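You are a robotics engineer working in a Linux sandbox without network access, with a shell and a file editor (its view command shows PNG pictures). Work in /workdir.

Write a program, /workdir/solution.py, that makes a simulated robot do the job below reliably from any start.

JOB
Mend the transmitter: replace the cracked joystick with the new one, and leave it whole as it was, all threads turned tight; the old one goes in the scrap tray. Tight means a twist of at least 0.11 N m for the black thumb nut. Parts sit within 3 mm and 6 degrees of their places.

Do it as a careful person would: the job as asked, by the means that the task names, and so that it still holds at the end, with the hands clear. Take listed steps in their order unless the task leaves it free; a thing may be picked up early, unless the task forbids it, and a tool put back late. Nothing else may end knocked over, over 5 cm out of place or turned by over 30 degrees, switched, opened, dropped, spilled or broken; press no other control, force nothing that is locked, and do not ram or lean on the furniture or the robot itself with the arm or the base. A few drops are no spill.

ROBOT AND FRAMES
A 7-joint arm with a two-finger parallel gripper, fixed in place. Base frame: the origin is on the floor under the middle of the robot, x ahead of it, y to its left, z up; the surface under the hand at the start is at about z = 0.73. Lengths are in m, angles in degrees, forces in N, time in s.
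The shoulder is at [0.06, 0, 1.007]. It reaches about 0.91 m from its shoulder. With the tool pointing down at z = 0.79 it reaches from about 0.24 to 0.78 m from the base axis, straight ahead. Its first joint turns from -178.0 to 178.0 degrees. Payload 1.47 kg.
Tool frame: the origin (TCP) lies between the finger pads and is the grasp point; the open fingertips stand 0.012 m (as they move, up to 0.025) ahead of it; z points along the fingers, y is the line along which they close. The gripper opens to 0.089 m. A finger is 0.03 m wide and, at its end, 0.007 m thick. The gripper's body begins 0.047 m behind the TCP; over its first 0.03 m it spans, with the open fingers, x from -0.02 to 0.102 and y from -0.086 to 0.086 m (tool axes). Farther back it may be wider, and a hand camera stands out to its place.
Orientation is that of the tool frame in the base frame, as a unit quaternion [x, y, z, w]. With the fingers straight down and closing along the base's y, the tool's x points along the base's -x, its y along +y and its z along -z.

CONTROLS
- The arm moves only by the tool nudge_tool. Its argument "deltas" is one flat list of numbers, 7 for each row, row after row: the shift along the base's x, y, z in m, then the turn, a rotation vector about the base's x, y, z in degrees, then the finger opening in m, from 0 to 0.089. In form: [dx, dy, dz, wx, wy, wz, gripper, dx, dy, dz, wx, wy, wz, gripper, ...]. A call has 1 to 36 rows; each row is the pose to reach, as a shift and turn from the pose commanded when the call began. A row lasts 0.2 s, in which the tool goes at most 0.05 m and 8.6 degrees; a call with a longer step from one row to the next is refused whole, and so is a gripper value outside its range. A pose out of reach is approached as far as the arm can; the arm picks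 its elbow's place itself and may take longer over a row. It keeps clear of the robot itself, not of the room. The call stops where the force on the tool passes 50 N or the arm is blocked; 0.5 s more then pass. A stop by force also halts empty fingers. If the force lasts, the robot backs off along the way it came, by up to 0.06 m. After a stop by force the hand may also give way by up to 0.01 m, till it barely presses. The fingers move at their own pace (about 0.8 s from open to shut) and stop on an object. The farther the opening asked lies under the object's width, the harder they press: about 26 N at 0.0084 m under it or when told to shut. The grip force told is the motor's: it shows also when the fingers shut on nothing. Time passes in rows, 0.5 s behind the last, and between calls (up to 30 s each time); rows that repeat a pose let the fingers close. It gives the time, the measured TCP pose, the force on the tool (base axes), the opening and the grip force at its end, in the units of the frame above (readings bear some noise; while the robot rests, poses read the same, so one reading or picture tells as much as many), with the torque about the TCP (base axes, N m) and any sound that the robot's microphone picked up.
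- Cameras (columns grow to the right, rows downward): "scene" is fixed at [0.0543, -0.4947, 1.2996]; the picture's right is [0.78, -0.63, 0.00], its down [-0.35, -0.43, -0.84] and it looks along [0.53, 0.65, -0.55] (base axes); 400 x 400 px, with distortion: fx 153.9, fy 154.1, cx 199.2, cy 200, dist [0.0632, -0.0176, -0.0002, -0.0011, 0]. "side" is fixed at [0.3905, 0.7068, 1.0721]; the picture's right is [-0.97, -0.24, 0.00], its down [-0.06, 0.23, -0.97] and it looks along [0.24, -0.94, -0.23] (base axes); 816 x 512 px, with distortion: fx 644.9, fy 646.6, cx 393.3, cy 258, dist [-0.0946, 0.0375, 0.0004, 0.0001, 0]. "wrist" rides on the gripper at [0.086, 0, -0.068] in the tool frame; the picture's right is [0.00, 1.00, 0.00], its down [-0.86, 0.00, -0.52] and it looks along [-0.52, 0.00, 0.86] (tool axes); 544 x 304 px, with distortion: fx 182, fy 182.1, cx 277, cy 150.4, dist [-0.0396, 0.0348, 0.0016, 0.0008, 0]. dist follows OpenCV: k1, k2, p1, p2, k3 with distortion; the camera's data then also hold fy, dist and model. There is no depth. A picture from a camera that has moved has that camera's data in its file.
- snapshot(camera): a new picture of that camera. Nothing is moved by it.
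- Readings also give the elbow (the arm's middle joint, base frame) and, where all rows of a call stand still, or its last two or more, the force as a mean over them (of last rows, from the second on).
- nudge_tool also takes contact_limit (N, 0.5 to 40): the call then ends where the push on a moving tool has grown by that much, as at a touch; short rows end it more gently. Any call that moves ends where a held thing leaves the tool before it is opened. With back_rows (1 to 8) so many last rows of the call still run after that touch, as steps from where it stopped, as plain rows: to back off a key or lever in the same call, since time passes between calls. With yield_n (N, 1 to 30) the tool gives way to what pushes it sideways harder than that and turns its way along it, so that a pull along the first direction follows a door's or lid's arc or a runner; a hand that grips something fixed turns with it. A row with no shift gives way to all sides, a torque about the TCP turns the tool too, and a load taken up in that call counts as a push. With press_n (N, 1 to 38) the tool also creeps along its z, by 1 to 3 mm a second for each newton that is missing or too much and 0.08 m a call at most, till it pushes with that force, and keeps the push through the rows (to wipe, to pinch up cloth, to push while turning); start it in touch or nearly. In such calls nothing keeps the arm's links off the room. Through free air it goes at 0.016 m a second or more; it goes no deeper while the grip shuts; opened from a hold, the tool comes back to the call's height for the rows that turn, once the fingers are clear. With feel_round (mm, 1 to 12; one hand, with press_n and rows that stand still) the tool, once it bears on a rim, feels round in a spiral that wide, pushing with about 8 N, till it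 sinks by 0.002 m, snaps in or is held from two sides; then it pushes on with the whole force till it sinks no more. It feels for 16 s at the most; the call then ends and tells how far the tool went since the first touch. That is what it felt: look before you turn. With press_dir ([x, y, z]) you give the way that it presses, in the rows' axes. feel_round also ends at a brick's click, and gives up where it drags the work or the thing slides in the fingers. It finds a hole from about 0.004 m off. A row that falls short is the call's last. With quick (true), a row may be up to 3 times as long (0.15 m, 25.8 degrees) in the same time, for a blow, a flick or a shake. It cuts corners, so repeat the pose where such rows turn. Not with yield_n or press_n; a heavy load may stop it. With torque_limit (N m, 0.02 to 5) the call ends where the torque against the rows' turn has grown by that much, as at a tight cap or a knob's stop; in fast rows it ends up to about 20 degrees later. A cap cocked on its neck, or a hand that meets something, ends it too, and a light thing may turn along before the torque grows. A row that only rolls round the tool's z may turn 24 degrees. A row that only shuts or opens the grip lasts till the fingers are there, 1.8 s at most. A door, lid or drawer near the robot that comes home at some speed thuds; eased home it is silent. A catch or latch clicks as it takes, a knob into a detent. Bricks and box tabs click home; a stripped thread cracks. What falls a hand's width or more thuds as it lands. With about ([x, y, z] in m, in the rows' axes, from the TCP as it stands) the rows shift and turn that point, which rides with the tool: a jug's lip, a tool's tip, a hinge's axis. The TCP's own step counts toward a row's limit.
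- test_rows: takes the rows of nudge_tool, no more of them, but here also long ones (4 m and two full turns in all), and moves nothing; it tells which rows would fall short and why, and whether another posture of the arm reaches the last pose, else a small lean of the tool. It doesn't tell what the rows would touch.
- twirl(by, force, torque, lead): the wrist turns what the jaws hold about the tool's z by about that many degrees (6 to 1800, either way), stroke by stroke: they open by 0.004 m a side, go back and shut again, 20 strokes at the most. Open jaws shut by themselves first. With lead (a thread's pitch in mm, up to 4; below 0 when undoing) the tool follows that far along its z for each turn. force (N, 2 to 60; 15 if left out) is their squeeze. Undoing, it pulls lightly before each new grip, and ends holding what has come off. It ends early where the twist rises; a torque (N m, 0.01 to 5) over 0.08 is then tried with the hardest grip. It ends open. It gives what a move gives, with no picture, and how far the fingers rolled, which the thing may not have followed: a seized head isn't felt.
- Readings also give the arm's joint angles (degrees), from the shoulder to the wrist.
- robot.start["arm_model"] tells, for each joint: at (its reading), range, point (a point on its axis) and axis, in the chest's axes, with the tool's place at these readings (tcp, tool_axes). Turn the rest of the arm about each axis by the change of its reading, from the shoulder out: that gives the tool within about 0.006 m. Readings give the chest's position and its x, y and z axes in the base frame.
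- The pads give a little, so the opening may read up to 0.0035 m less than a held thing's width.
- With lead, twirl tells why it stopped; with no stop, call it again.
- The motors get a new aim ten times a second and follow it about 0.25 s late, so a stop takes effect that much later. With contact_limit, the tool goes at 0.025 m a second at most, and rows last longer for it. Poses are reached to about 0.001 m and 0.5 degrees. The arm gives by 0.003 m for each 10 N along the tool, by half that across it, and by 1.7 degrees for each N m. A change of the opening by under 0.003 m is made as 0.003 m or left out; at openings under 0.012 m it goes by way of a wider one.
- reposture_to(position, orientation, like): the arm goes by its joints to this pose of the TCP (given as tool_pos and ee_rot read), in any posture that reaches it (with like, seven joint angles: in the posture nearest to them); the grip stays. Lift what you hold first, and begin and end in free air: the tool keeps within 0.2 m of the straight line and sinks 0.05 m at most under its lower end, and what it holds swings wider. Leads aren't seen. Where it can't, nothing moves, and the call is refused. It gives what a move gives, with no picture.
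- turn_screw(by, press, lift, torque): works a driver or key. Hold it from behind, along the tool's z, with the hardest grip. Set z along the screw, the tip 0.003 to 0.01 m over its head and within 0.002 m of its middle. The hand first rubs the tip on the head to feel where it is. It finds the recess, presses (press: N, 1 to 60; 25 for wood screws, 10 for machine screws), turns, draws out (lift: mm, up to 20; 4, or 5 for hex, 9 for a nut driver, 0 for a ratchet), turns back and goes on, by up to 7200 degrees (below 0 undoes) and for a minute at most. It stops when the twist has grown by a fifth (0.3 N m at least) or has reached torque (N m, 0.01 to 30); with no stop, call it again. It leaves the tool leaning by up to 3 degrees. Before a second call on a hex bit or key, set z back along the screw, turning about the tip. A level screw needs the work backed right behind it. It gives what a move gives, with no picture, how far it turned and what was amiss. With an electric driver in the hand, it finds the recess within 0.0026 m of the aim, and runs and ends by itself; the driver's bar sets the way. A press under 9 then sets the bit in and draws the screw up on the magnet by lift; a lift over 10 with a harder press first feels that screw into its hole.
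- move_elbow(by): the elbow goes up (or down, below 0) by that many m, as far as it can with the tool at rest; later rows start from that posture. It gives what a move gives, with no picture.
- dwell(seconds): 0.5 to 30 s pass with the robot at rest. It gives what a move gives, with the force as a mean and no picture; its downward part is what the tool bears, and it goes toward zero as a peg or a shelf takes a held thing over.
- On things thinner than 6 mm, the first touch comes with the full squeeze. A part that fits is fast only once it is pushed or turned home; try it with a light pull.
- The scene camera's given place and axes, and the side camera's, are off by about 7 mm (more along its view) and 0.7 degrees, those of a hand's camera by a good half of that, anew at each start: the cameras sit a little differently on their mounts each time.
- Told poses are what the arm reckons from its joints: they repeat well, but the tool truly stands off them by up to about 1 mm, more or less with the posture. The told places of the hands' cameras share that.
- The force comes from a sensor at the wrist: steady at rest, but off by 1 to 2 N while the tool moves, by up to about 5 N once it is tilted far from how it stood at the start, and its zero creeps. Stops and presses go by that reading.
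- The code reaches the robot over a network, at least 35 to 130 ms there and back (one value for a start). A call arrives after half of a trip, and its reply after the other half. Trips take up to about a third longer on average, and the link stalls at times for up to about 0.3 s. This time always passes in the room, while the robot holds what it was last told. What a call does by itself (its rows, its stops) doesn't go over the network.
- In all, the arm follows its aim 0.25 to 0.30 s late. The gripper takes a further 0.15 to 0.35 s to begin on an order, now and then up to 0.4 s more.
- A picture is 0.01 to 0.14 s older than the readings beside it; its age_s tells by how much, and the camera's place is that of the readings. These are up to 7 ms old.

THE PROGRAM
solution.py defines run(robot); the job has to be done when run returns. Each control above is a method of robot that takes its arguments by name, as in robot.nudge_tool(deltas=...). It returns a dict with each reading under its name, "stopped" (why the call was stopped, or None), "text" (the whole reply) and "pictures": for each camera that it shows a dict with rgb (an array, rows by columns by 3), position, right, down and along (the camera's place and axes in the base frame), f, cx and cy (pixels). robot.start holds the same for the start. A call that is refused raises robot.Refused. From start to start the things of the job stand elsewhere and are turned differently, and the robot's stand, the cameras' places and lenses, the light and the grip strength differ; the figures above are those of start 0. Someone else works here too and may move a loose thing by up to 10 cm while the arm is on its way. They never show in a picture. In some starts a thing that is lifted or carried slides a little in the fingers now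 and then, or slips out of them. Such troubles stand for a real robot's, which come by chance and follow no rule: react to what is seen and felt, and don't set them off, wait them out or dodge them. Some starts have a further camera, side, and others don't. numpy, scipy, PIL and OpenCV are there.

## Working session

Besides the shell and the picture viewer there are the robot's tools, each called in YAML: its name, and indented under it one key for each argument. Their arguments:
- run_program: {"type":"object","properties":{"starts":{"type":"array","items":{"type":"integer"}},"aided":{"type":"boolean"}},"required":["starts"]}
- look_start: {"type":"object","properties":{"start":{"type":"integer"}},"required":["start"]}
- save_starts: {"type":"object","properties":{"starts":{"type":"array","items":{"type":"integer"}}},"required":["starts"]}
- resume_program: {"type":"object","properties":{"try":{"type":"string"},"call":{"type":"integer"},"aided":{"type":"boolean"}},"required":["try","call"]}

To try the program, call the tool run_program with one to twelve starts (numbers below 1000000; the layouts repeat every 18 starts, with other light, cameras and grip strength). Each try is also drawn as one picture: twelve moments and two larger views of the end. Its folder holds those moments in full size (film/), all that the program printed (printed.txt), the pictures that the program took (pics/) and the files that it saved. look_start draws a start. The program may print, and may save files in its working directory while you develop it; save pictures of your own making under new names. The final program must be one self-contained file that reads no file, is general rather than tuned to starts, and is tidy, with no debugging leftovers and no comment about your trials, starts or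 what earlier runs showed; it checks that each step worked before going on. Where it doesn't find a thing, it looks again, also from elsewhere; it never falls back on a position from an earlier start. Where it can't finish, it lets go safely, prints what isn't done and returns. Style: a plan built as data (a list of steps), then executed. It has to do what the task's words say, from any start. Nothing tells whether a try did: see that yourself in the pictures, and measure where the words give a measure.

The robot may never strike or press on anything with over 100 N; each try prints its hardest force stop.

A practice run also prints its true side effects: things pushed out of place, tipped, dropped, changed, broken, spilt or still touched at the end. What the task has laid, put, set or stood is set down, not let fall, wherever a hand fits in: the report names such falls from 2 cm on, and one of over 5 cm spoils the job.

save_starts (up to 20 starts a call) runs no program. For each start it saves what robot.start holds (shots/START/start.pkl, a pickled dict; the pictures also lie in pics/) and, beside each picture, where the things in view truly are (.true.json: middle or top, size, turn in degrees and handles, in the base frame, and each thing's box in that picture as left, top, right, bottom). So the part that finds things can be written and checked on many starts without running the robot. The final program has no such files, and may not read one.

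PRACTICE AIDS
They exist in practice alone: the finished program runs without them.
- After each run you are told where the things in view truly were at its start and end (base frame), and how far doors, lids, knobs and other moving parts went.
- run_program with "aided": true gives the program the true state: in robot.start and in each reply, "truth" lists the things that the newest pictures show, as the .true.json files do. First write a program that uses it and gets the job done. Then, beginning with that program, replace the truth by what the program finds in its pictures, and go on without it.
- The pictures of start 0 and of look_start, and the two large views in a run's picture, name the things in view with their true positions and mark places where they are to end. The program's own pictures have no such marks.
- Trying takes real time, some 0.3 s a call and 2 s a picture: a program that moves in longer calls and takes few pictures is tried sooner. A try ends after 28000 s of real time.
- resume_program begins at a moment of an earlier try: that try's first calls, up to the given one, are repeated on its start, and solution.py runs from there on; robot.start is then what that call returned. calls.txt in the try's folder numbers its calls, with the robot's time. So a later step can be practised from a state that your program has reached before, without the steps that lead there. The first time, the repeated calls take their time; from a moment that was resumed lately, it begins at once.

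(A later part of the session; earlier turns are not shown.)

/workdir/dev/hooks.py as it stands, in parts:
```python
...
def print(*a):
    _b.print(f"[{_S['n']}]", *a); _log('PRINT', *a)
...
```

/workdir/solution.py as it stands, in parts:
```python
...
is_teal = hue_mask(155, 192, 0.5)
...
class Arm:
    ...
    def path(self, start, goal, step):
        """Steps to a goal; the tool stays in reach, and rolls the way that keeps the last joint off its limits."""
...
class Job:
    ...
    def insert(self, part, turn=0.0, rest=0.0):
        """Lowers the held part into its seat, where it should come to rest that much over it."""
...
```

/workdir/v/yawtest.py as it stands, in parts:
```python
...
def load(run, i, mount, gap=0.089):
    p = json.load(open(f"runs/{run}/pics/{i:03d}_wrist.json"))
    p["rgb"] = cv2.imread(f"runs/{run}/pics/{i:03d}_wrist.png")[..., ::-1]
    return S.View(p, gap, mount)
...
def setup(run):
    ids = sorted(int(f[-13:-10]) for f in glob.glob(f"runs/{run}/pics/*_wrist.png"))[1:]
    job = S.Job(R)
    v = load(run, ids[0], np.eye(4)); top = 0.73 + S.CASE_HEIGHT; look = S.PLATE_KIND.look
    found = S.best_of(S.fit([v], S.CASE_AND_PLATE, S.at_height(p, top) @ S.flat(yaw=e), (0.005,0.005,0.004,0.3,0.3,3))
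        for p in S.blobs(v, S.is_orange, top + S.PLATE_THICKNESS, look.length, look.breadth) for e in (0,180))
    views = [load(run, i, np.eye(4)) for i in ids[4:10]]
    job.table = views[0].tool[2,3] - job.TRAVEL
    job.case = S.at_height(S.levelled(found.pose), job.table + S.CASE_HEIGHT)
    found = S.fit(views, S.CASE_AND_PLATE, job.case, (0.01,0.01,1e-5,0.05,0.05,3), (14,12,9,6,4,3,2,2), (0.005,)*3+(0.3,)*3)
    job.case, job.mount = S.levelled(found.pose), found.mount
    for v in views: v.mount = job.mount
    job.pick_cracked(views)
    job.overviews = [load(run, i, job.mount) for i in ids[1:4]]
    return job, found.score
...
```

run_program:
  starts: [209,210,211,212,213,214,215,216,217]

```text
start 209: the program ran to its end; ended at 961 s after 240 calls; force stops 0; side effects: none; picture: runs/038_start209/film.png
truly, at the start (base frame, m): new joystick middle [0.499, -0.217, 0.758], turned -120.0 degrees; joystick middle [0.476, -0.545, 0.782], turned -135.0 degrees; orange face plate middle [0.503, -0.518, 0.785], turned -135.0 degrees; black thumb nut middle [0.556, -0.465, 0.789], turned -135.0 degrees; black thumb nut middle [0.45, -0.571, 0.789], turned -135.0 degrees; cracked joystick middle [0.53, -0.491, 0.782], turned -135.0 degrees; scrap tray inside top [0.235, -0.648, 0.733], turned -117.0 degrees
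truly, at the end (base frame, m): new joystick middle [0.53, -0.492, 0.782], turned -46.0 degrees; joystick middle [0.476, -0.544, 0.782], turned -136.0 degrees; orange face plate middle [0.504, -0.518, 0.785], turned -136.0 degrees; black thumb nut middle [0.557, -0.465, 0.789], turned 59.0 degrees; black thumb nut middle [0.45, -0.57, 0.789], turned -131.0 degrees; cracked joystick middle [0.24, -0.638, 0.761], turned 63.0 degrees; scrap tray inside top [0.235, -0.648, 0.733], turned -117.0 degrees; grey transmitter middle [0.499, -0.514, 0.765], turned -136.0 degrees; scrap tray middle [0.235, -0.648, 0.742], turned -117.0 degrees
the left nut bears a twist of 0.20 N m
the right nut bears a twist of 0.18 N m
done: the transmitter is mended

start 210: the program ran to its end; ended at 1041 s after 299 calls; force stops 0; side effects: none; picture: runs/038_start210/film.png
truly, at the start (base frame, m): new joystick middle [0.657, 0.227, 0.758], turned 131.0 degrees; joystick middle [0.622, -0.098, 0.782], turned -90.0 degrees; orange face plate middle [0.622, -0.06, 0.785], turned -90.0 degrees; black thumb nut middle [0.622, 0.015, 0.789], turned -90.0 degrees; black thumb nut middle [0.622, -0.135, 0.789], turned -90.0 degrees; cracked joystick middle [0.622, -0.022, 0.782], turned -90.0 degrees; scrap tray inside top [0.632, -0.298, 0.733], turned -77.0 degrees
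truly, at the end (base frame, m): new joystick middle [0.622, -0.022, 0.782], turned 179.0 degrees; joystick middle [0.621, -0.098, 0.782], turned -91.0 degrees; orange face plate middle [0.622, -0.061, 0.785], turned -91.0 degrees; black thumb nut middle [0.623, 0.015, 0.789], turned 108.0 degrees; black thumb nut middle [0.621, -0.135, 0.789], turned 121.0 degrees; cracked joystick middle [0.629, -0.299, 0.761], turned -167.0 degrees; scrap tray inside top [0.632, -0.298, 0.733], turned -77.0 degrees; grey transmitter middle [0.616, -0.06, 0.765], turned -91.0 degrees; transmitter leaflet middle [0.849, -0.145, 0.863], turned -80.0 degrees; scrap tray middle [0.632, -0.298, 0.742], turned -77.0 degrees
the left nut bears a twist of 0.15 N m
the right nut bears a twist of 0.17 N m
done: the transmitter is mended

start 211: the program ran to its end; ended at 982 s after 252 calls; force stops 0; side effects: none; picture: runs/038_start211/film.png
truly, at the start (base frame, m): new joystick middle [0.623, 0.221, 0.758], turned -126.0 degrees; joystick middle [0.622, 0.002, 0.782], turned -90.0 degrees; orange face plate middle [0.622, 0.04, 0.785], turned -90.0 degrees; black thumb nut middle [0.622, 0.115, 0.789], turned -90.0 degrees; black thumb nut middle [0.622, -0.035, 0.789], turned -90.0 degrees; cracked joystick middle [0.622, 0.078, 0.782], turned -90.0 degrees; scrap tray inside top [0.645, -0.173, 0.733], turned -68.0 degrees
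truly, at the end (base frame, m): new joystick middle [0.623, 0.078, 0.782], turned -91.0 degrees; joystick middle [0.621, 0.002, 0.782], turned -91.0 degrees; orange face plate middle [0.622, 0.04, 0.785], turned -91.0 degrees; black thumb nut middle [0.623, 0.115, 0.789], turned 84.0 degrees; black thumb nut middle [0.621, -0.035, 0.789], turned 96.0 degrees; cracked joystick middle [0.642, -0.173, 0.761], turned -157.0 degrees; scrap tray inside top [0.645, -0.173, 0.733], turned -68.0 degrees; grey transmitter middle [0.616, 0.04, 0.765], turned -91.0 degrees; transmitter leaflet middle [0.89, -0.014, 0.863], turned -85.0 degrees; scrap tray middle [0.645, -0.173, 0.742], turned -68.0 degrees
the left nut bears a twist of 0.22 N m
the right nut bears a twist of 0.19 N m
done: the transmitter is mended

start 212: the program ran to its end; ended at 975 s after 239 calls; force stops 0; side effects: none; picture: runs/038_start212/film.png
truly, at the start (base frame, m): new joystick middle [0.46, 0.116, 0.758], turned 12.0 degrees; joystick middle [0.622, -0.098, 0.782], turned -90.0 degrees; orange face plate middle [0.622, -0.06, 0.785], turned -90.0 degrees; black thumb nut middle [0.622, 0.015, 0.789], turned -90.0 degrees; black thumb nut middle [0.622, -0.135, 0.789], turned -90.0 degrees; cracked joystick middle [0.622, -0.022, 0.782], turned -90.0 degrees; scrap tray inside top [0.682, -0.315, 0.733], turned -66.0 degrees; grey transmitter middle [0.616, -0.06, 0.765], turned -90.0 degrees
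truly, at the end (base frame, m): new joystick middle [0.623, -0.022, 0.782], turned 90.0 degrees; joystick middle [0.621, -0.098, 0.782], turned -91.0 degrees; orange face plate middle [0.622, -0.06, 0.785], turned -90.0 degrees; black thumb nut middle [0.623, 0.015, 0.789], turned 103.0 degrees; black thumb nut middle [0.621, -0.135, 0.789], turned 117.0 degrees; cracked joystick middle [0.675, -0.297, 0.761], turned 113.0 degrees; scrap tray inside top [0.682, -0.315, 0.733], turned -66.0 degrees; grey transmitter middle [0.616, -0.06, 0.765], turned -91.0 degrees; transmitter leaflet middle [0.886, -0.048, 0.863], turned -89.0 degrees; scrap tray middle [0.682, -0.315, 0.742], turned -66.0 degrees
the left nut bears a twist of 0.19 N m
the right nut bears a twist of 0.18 N m
done: the transmitter is mended

start 213: the program ran to its end; ended at 1052 s after 277 calls; force stops 0; side effects: none; picture: runs/038_start213/film.png
truly, at the start (base frame, m): new joystick middle [0.428, 0.149, 0.758], turned -52.0 degrees; joystick middle [0.622, -0.048, 0.782], turned -90.0 degrees; orange face plate middle [0.622, -0.01, 0.785], turned -90.0 degrees; black thumb nut middle [0.622, 0.065, 0.789], turned -90.0 degrees; black thumb nut middle [0.622, -0.085, 0.789], turned -90.0 degrees; cracked joystick middle [0.622, 0.028, 0.782], turned -90.0 degrees; scrap tray inside top [0.617, -0.26, 0.733], turned -111.0 degrees; scrap tray middle [0.617, -0.26, 0.742], turned -111.0 degrees; grey transmitter middle [0.616, -0.01, 0.765], turned -90.0 degrees
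truly, at the end (base frame, m): new joystick middle [0.623, 0.028, 0.782], turned -1.0 degrees; joystick middle [0.621, -0.047, 0.782], turned -91.0 degrees; orange face plate middle [0.622, -0.01, 0.785], turned -91.0 degrees; black thumb nut middle [0.623, 0.065, 0.789], turned 108.0 degrees; black thumb nut middle [0.621, -0.085, 0.789], turned 96.0 degrees; cracked joystick middle [0.614, -0.259, 0.761], turned 159.0 degrees; scrap tray inside top [0.617, -0.26, 0.733], turned -111.0 degrees; grey transmitter middle [0.616, -0.01, 0.765], turned -91.0 degrees; transmitter leaflet middle [0.883, 0.08, 0.863], turned -101.0 degrees; scrap tray middle [0.617, -0.26, 0.742], turned -111.0 degrees
put the cracked joystick in the tray: the part slipped out of the fingers
the left nut bears a twist of 0.19 N m
the right nut bears a twist of 0.18 N m
done: the transmitter is mended

start 214: the program ran to its end; ended at 1077 s after 328 calls; force stops 0; side effects: none; picture: runs/038_start214/film.png
truly, at the start (base frame, m): new joystick middle [0.676, 0.097, 0.758], turned 84.0 degrees; joystick middle [0.622, -0.098, 0.782], turned -90.0 degrees; orange face plate middle [0.622, -0.06, 0.785], turned -90.0 degrees; black thumb nut middle [0.622, 0.015, 0.789], turned -90.0 degrees; black thumb nut middle [0.622, -0.135, 0.789], turned -90.0 degrees; cracked joystick middle [0.622, -0.022, 0.782], turned -90.0 degrees; scrap tray inside top [0.682, -0.314, 0.733], turned -89.0 degrees; grey transmitter middle [0.616, -0.06, 0.765], turned -90.0 degrees
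truly, at the end (base frame, m): new joystick middle [0.623, -0.022, 0.782], turned 179.0 degrees; joystick middle [0.621, -0.098, 0.782], turned -90.0 degrees; orange face plate middle [0.622, -0.06, 0.785], turned -91.0 degrees; black thumb nut middle [0.623, 0.015, 0.789], turned 106.0 degrees; black thumb nut middle [0.621, -0.135, 0.789], turned 119.0 degrees; cracked joystick middle [0.66, -0.314, 0.761], turned -179.0 degrees; scrap tray inside top [0.682, -0.314, 0.733], turned -89.0 degrees; grey transmitter middle [0.616, -0.06, 0.765], turned -91.0 degrees; transmitter leaflet middle [0.877, -0.138, 0.863], turned -92.0 degrees; scrap tray middle [0.682, -0.314, 0.742], turned -89.0 degrees
screw the left nut on: the left nut slid in the fingers
the left nut bears a twist of 0.16 N m
the right nut bears a twist of 0.17 N m
done: the transmitter is mended

start 215: the program ran to its end; ended at 1352 s after 440 calls; force stops 0; side effects: none; picture: runs/038_start215/film.png
truly, at the start (base frame, m): new joystick middle [0.639, -0.453, 0.758], turned -118.0 degrees; joystick middle [0.441, -0.509, 0.782], turned -135.0 degrees; orange face plate middle [0.468, -0.482, 0.785], turned -135.0 degrees; black thumb nut middle [0.521, -0.429, 0.789], turned -135.0 degrees; black thumb nut middle [0.415, -0.535, 0.789], turned -135.0 degrees; cracked joystick middle [0.495, -0.455, 0.782], turned -135.0 degrees; scrap tray inside top [0.343, -0.662, 0.733], turned -162.0 degrees; grey transmitter middle [0.464, -0.478, 0.765], turned -135.0 degrees; scrap tray middle [0.343, -0.662, 0.742], turned -162.0 degrees
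truly, at the end (base frame, m): new joystick middle [0.496, -0.456, 0.782], turned 44.0 degrees; joystick middle [0.441, -0.508, 0.782], turned -136.0 degrees; orange face plate middle [0.468, -0.482, 0.785], turned -136.0 degrees; black thumb nut middle [0.521, -0.43, 0.789], turned 62.0 degrees; black thumb nut middle [0.414, -0.535, 0.789], turned 76.0 degrees; cracked joystick middle [0.338, -0.643, 0.761], turned 108.0 degrees; scrap tray inside top [0.343, -0.662, 0.733], turned -162.0 degrees; grey transmitter middle [0.464, -0.478, 0.765], turned -136.0 degrees; scrap tray middle [0.343, -0.662, 0.742], turned -162.0 degrees; transmitter leaflet middle [0.687, -0.631, 0.863], turned -140.0 degrees
put the cracked joystick in the tray: the part slipped out of the fingers
put the cracked joystick in the tray: the part slipped out of the fingers
put the cracked joystick in the tray: the part slipped out of the fingers
fit the new joystick: the part slipped out of the fingers
screw the left nut on: the left nut slid in the fingers
the left nut bears a twist of 0.20 N m
the right nut bears a twist of 0.18 N m
done: the transmitter is mended

start 216: the program ran to its end; ended at 992 s after 245 calls; force stops 0; side effects: none; picture: runs/038_start216/film.png
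truly, at the start (base frame, m): new joystick middle [0.68, 0.195, 0.758], turned 114.0 degrees; joystick middle [0.622, -0.048, 0.782], turned -90.0 degrees; orange face plate middle [0.622, -0.01, 0.785], turned -90.0 degrees; black thumb nut middle [0.622, 0.065, 0.789], turned -90.0 degrees; black thumb nut middle [0.622, -0.085, 0.789], turned -90.0 degrees; cracked joystick middle [0.622, 0.028, 0.782], turned -90.0 degrees; scrap tray inside top [0.585, -0.265, 0.733], turned -95.0 degrees; grey transmitter middle [0.616, -0.01, 0.765], turned -90.0 degrees
truly, at the end (base frame, m): new joystick middle [0.623, 0.028, 0.782], turned 90.0 degrees; joystick middle [0.621, -0.047, 0.782], turned -91.0 degrees; orange face plate middle [0.622, -0.01, 0.785], turned -91.0 degrees; black thumb nut middle [0.623, 0.065, 0.789], turned 111.0 degrees; black thumb nut middle [0.621, -0.085, 0.789], turned 93.0 degrees; cracked joystick middle [0.582, -0.264, 0.761], turned 175.0 degrees; scrap tray inside top [0.585, -0.265, 0.733], turned -95.0 degrees; grey transmitter middle [0.616, -0.01, 0.765], turned -91.0 degrees; transmitter leaflet middle [0.851, -0.013, 0.863], turned -90.0 degrees; scrap tray middle [0.585, -0.265, 0.742], turned -95.0 degrees
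the left nut bears a twist of 0.20 N m
the right nut bears a twist of 0.20 N m
done: the transmitter is mended

start 217: the program ran to its end; ended at 969 s after 242 calls; force stops 0; side effects: none; picture: runs/038_start217/film.png
truly, at the start (base frame, m): new joystick middle [0.596, -0.192, 0.758], turned 15.0 degrees; joystick middle [0.441, -0.509, 0.782], turned -135.0 degrees; orange face plate middle [0.468, -0.482, 0.785], turned -135.0 degrees; black thumb nut middle [0.521, -0.429, 0.789], turned -135.0 degrees; black thumb nut middle [0.415, -0.535, 0.789], turned -135.0 degrees; cracked joystick middle [0.495, -0.455, 0.782], turned -135.0 degrees; scrap tray inside top [0.293, -0.672, 0.733], turned -122.0 degrees; grey transmitter middle [0.464, -0.478, 0.765], turned -135.0 degrees; transmitter leaflet middle [0.708, -0.596, 0.863], turned -143.0 degrees; scrap tray middle [0.293, -0.672, 0.742], turned -122.0 degrees
truly, at the end (base frame, m): new joystick middle [0.495, -0.457, 0.782], turned 44.0 degrees; joystick middle [0.441, -0.508, 0.782], turned -136.0 degrees; orange face plate middle [0.468, -0.483, 0.785], turned -136.0 degrees; black thumb nut middle [0.521, -0.43, 0.789], turned 63.0 degrees; black thumb nut middle [0.414, -0.535, 0.789], turned 65.0 degrees; cracked joystick middle [0.275, -0.661, 0.761], turned 149.0 degrees; scrap tray inside top [0.293, -0.672, 0.733], turned -122.0 degrees; grey transmitter middle [0.464, -0.478, 0.765], turned -136.0 degrees; transmitter leaflet middle [0.708, -0.596, 0.863], turned -143.0 degrees; scrap tray middle [0.293, -0.672, 0.742], turned -122.0 degrees
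the left nut bears a twist of 0.21 N m
the right nut bears a twist of 0.18 N m
done: the transmitter is mended
```

```bash
cd /workdir && cat > v/quarter.py <<'EOF'
import sys
sys.path.insert(0, "v")
from yawtest import *
tiles = []
for run, end in (("037_start202", "0"), ("037_start205", "90"), ("037_start200", "180"), ("037_start208", "270")):
    job, sc = setup(run); new = job.parts["new joystick"]
    ids = sorted(int(f[-13:-10]) for f in glob.glob(f"runs/{run}/pics/*_wrist.png"))
    for i in ids[24:]:
        v = load(run, i, job.mount, 0.06)
        if v.tool[2,3] < job.table + 0.05 and S.is_teal(v.rgb[170:250, 240:320]).mean() > 0.1:
            im = cv2.resize(v.rgb[125:265, 210:350, ::-1], None, fx=3, fy=3, interpolation=cv2.INTER_CUBIC)
            im = (255 * (np.clip(im, 0, 255) / 255) ** 0.55).astype(np.uint8)
            cv2.putText(im, f"{run[4:]} ends {end}", (5, 20), 0, 0.6, (0, 255, 255), 2); tiles.append(im); break
cv2.imwrite("/tmp/quarter.png", np.hstack(tiles))
EOF
python v/quarter.py solution.py; ls shots | head -3; python - <<'EOF'
import json,glob
f=sorted(glob.glob('/workdir/shots/*/pics/*scene.true.json'))[0]
d=json.load(open(f))
for t in (d if isinstance(d,list) else d.get('things',d)):
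    print(t)
EOF
```

```text
0
1
10
{'name': 'new joystick', 'centre': [0.68, 0.195, 0.758], 'size': [0.046, 0.046, 0.056], 'yaw': 114.0, 'tilt': 0, 'foot_top_z': [0.73, 0.786], 'box': [201, 187, 210, 197]}
{'name': 'joystick', 'centre': [0.622, -0.048, 0.782], 'size': [0.046, 0.046, 0.056], 'yaw': -90.0, 'tilt': 0, 'foot_top_z': [0.754, 0.81], 'box': [223, 203, 229, 210]}
{'name': 'orange face plate', 'centre': [0.622, -0.01, 0.785], 'size': [0.176, 0.057, 0.031], 'yaw': -90.0, 'tilt': 0, 'foot_top_z': [0.77, 0.801], 'box': [208, 197, 236, 215]}
{'name': 'black thumb nut', 'centre': [0.622, 0.065, 0.789], 'size': [0.018, 0.018, 0.013], 'yaw': -90.0, 'tilt': 0, 'foot_top_z': [0.783, 0.796]}
{'name': 'black thumb nut', 'centre': [0.622, -0.085, 0.789], 'size': [0.018, 0.018, 0.013], 'yaw': -90.0, 'tilt': 0, 'foot_top_z': [0.783, 0.796]}
{'name': 'cracked joystick', 'centre': [0.622, 0.028, 0.782], 'size': [0.046, 0.046, 0.056], 'yaw': -90.0, 'tilt': 0, 'foot_top_z': [0.754, 0.81], 'box': [213, 198, 219, 203]}
{'name': 'scrap tray inside', 'top': [0.585, -0.265, 0.733], 'size': [0.122, 0.102], 'yaw': -95.0}
{'name': 'scrap tray', 'centre': [0.585, -0.265, 0.742], 'size': [0.13, 0.11, 0.024], 'yaw': -95.0, 'tilt': 0, 'foot_top_z': [0.73, 0.754], 'box': [237, 224, 275, 255]}
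{'name': 'grey transmitter', 'centre': [0.616, -0.01, 0.765], 'size': [0.186, 0.168, 0.058], 'yaw': -90.0, 'tilt': 0, 'foot_top_z': [0.736, 0.794], 'box': [200, 200, 237, 224]}
```

View /tmp/quarter.png

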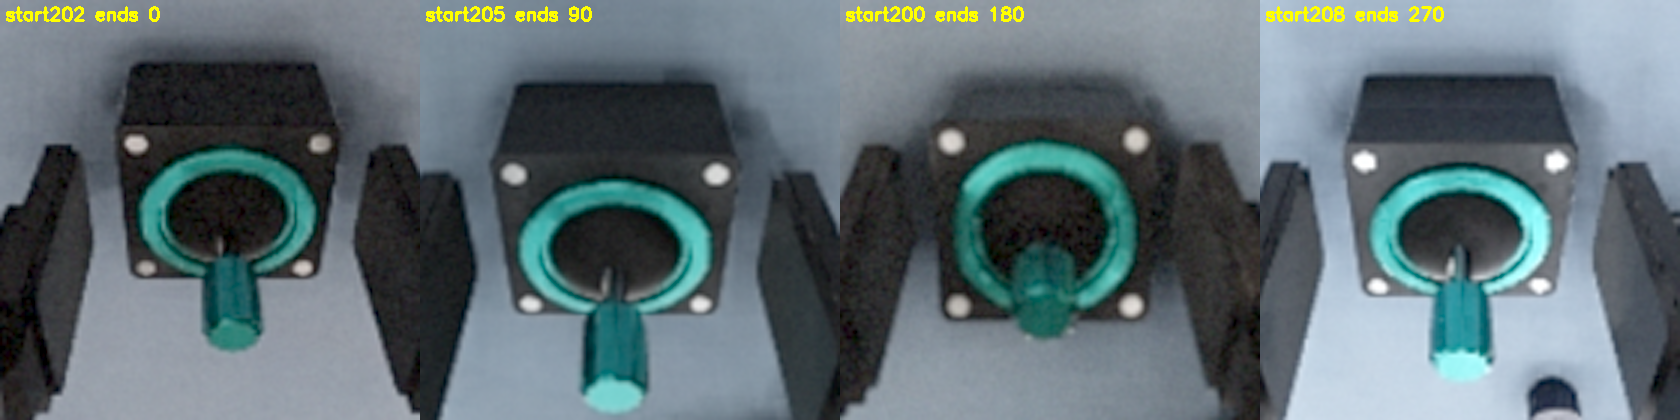

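View /workdir/runs/038_start215/film.png

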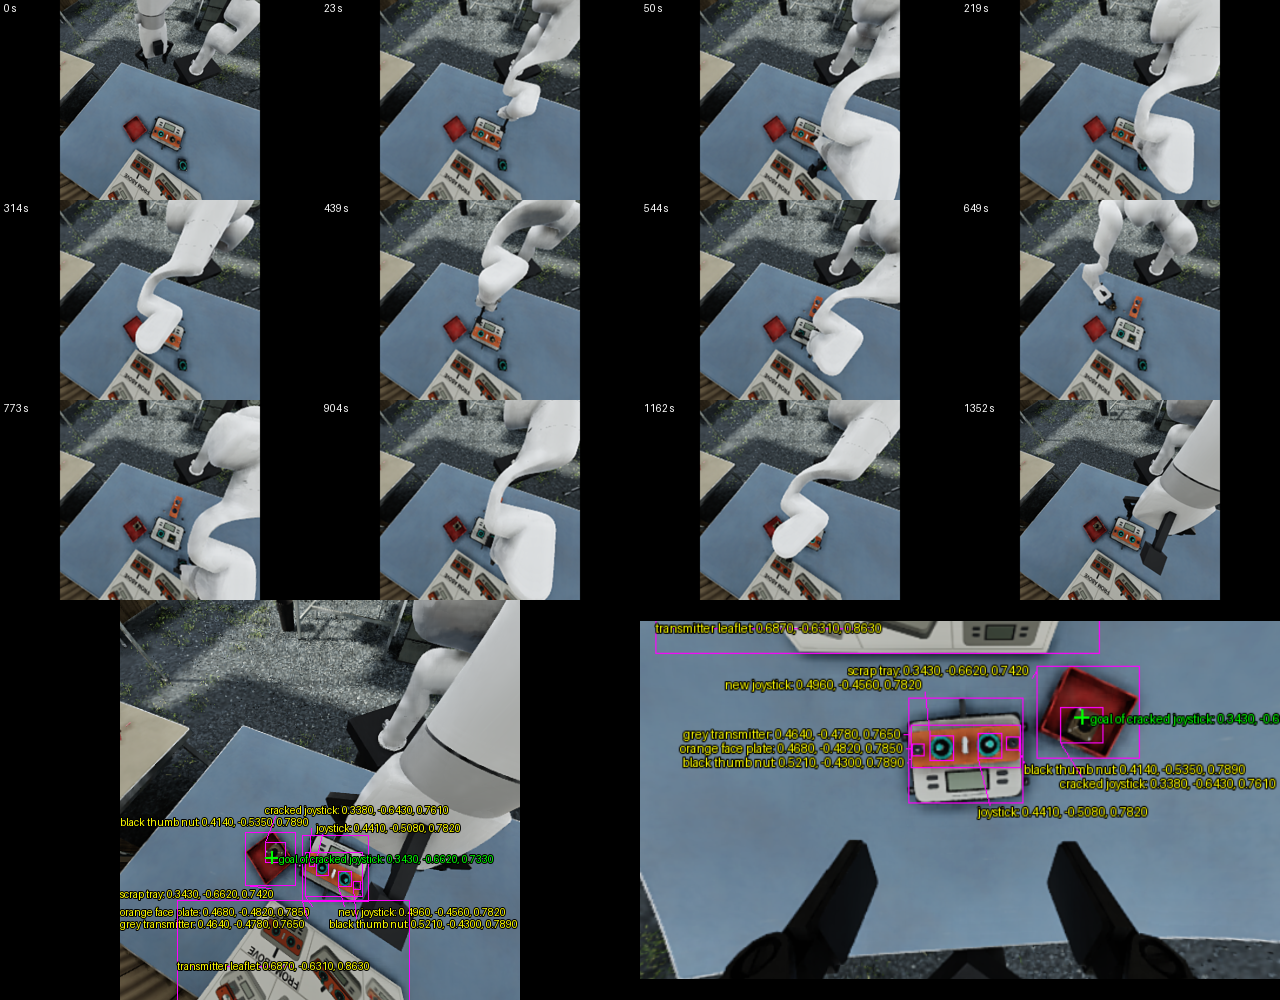

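```bash
cd /workdir && python -c "
import cv2,numpy as np,glob
rows=[]
run='038_start215'
ids=sorted(int(f[-13:-10]) for f in glob.glob(f'runs/{run}/pics/*_wrist.png'))
print(ids)
for i in ids[20:68]:
    im=cv2.imread(f'runs/{run}/pics/{i:03d}_wrist.png')
    im=cv2.resize(im,None,fx=0.55,fy=0.55,interpolation=cv2.INTER_AREA)
    cv2.putText(im,f'{i}',(5,18),0,0.6,(0,255,255),2)
    rows.append(im)
cv2.imwrite('/tmp/s215.png',np.vstack([np.hstack(rows[i:i+6]) for i in range(0,len(rows),6)]))
"; cmp solution.py final_v5.py && echo same; for r in runs/03[678]_start*; do cmp -s $r/solution.py solution.py || echo differs $r; done; cat runs/03[678]_start*/printed.txt | sed 's/of 0\.[0-9]* N m//' | sort | uniq -c; grep -h twist runs/03[678]_start*/printed.txt | grep -o '0\.[0-9]*' | sort -n | sed -n '1p;$p'
```

```text
[0, 5, 7, 9, 12, 23, 25, 28, 30, 33, 35, 38, 56, 65, 68, 86, 95, 97, 104, 111, 113, 123, 126, 128, 130, 132, 136, 138, 141, 143, 145, 149, 151, 154, 157, 164, 166, 168, 170, 172, 177, 179, 181, 183, 185, 192, 194, 203, 212, 214, 216, 218, 226, 229, 231, 233, 235, 239, 241, 243, 245, 247, 251, 253, 255, 258, 261, 267, 269, 271, 274, 276, 281, 287, 289, 291, 293, 300, 304, 306, 308, 310, 312, 316, 318, 320, 323, 325, 328, 330, 332, 335, 338, 340, 346, 348, 350, 352, 354, 357, 360, 362, 367, 369, 371, 373, 377, 380, 383, 389, 392, 394, 396, 399, 402, 404, 419, 421, 423, 425, 428, 432, 434, 448, 450, 466]
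same
     20 done: the transmitter is mended
      1 fit the new joystick: the part slipped out of the fingers
      4 put the cracked joystick in the tray: the part slipped out of the fingers
      2 screw the left nut on: the left nut slid in the fingers
     20 the left nut bears a twist 
     20 the right nut bears a twist 
0.15
0.22
```

View /tmp/s215.png

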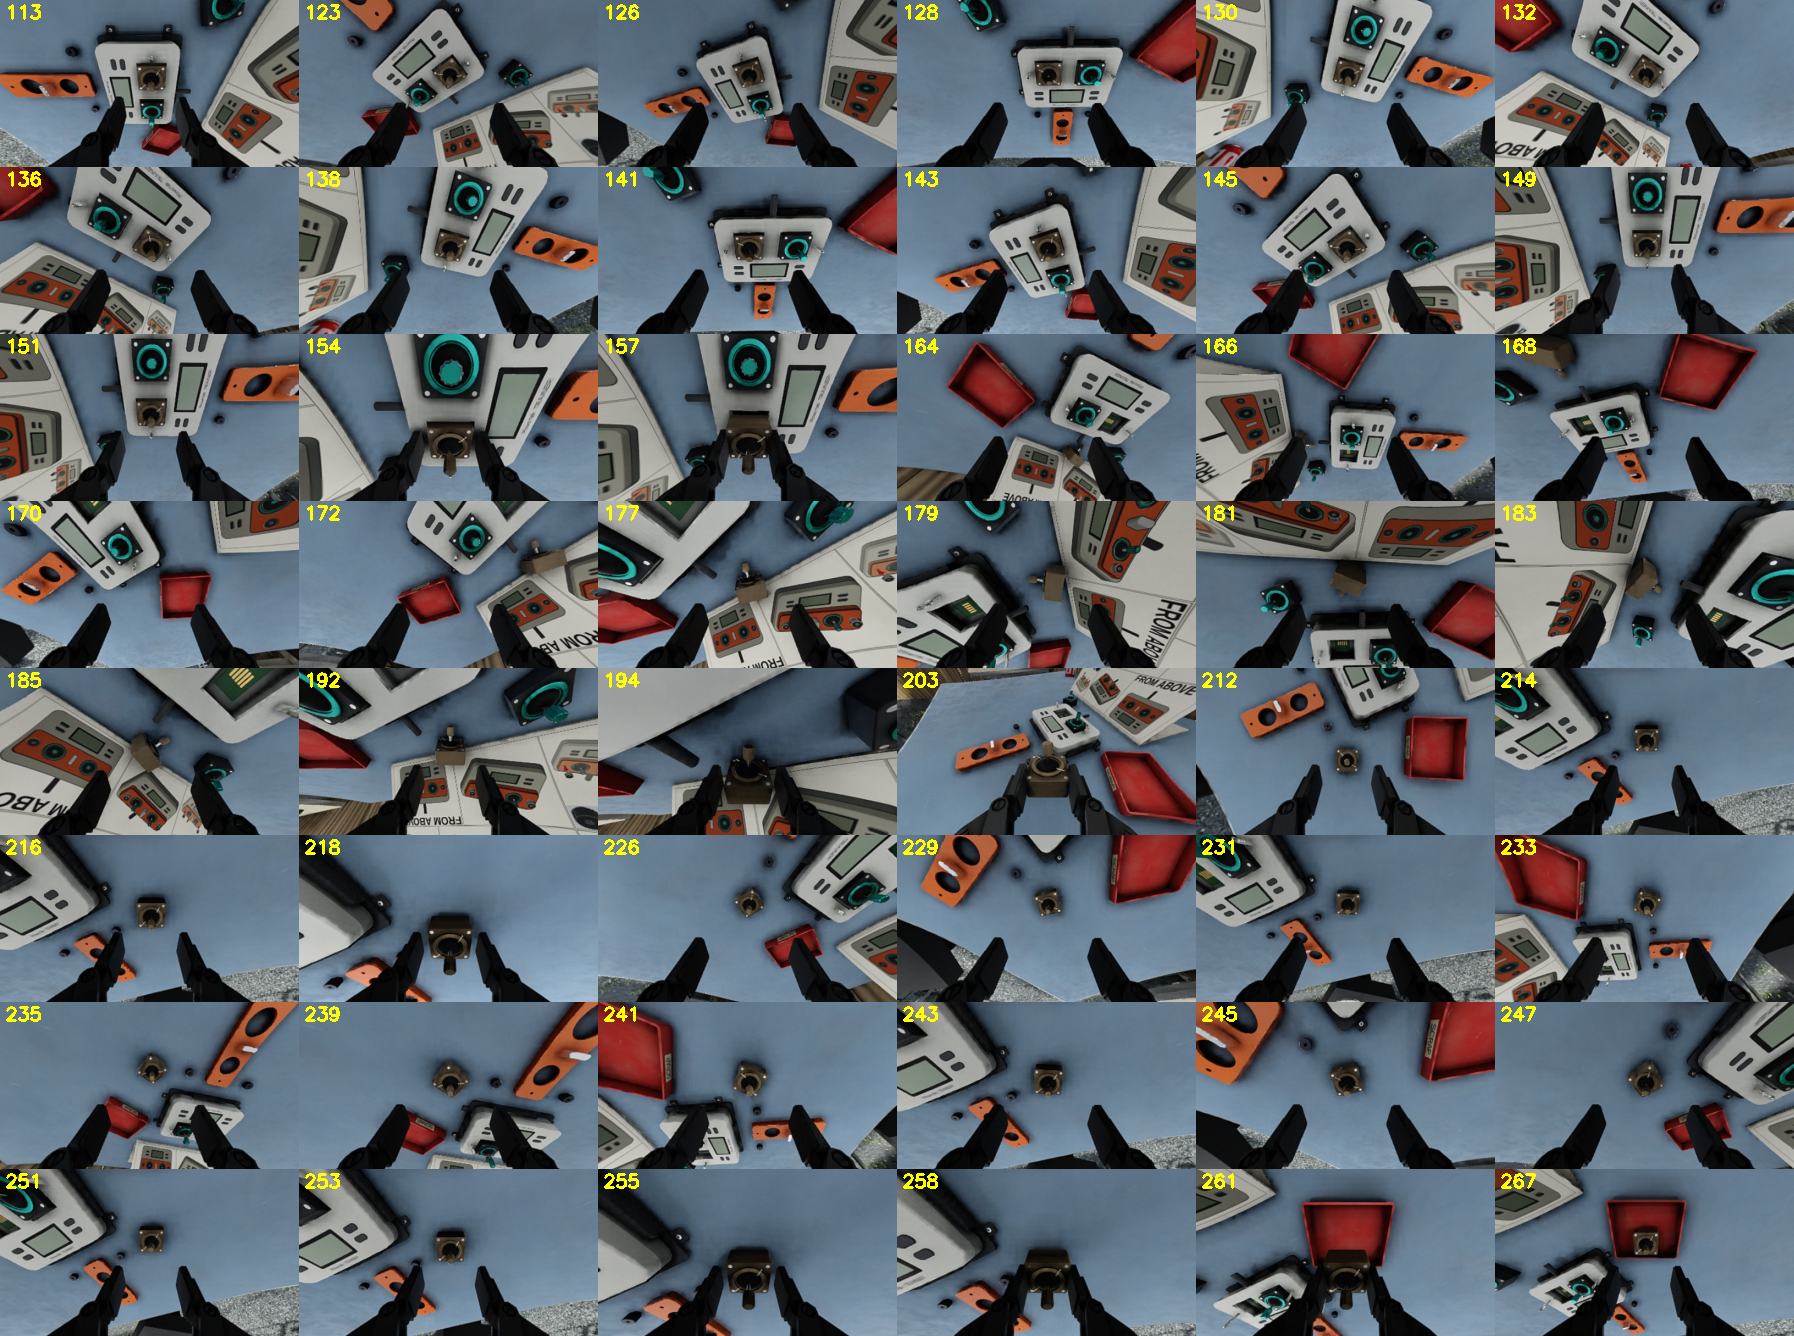

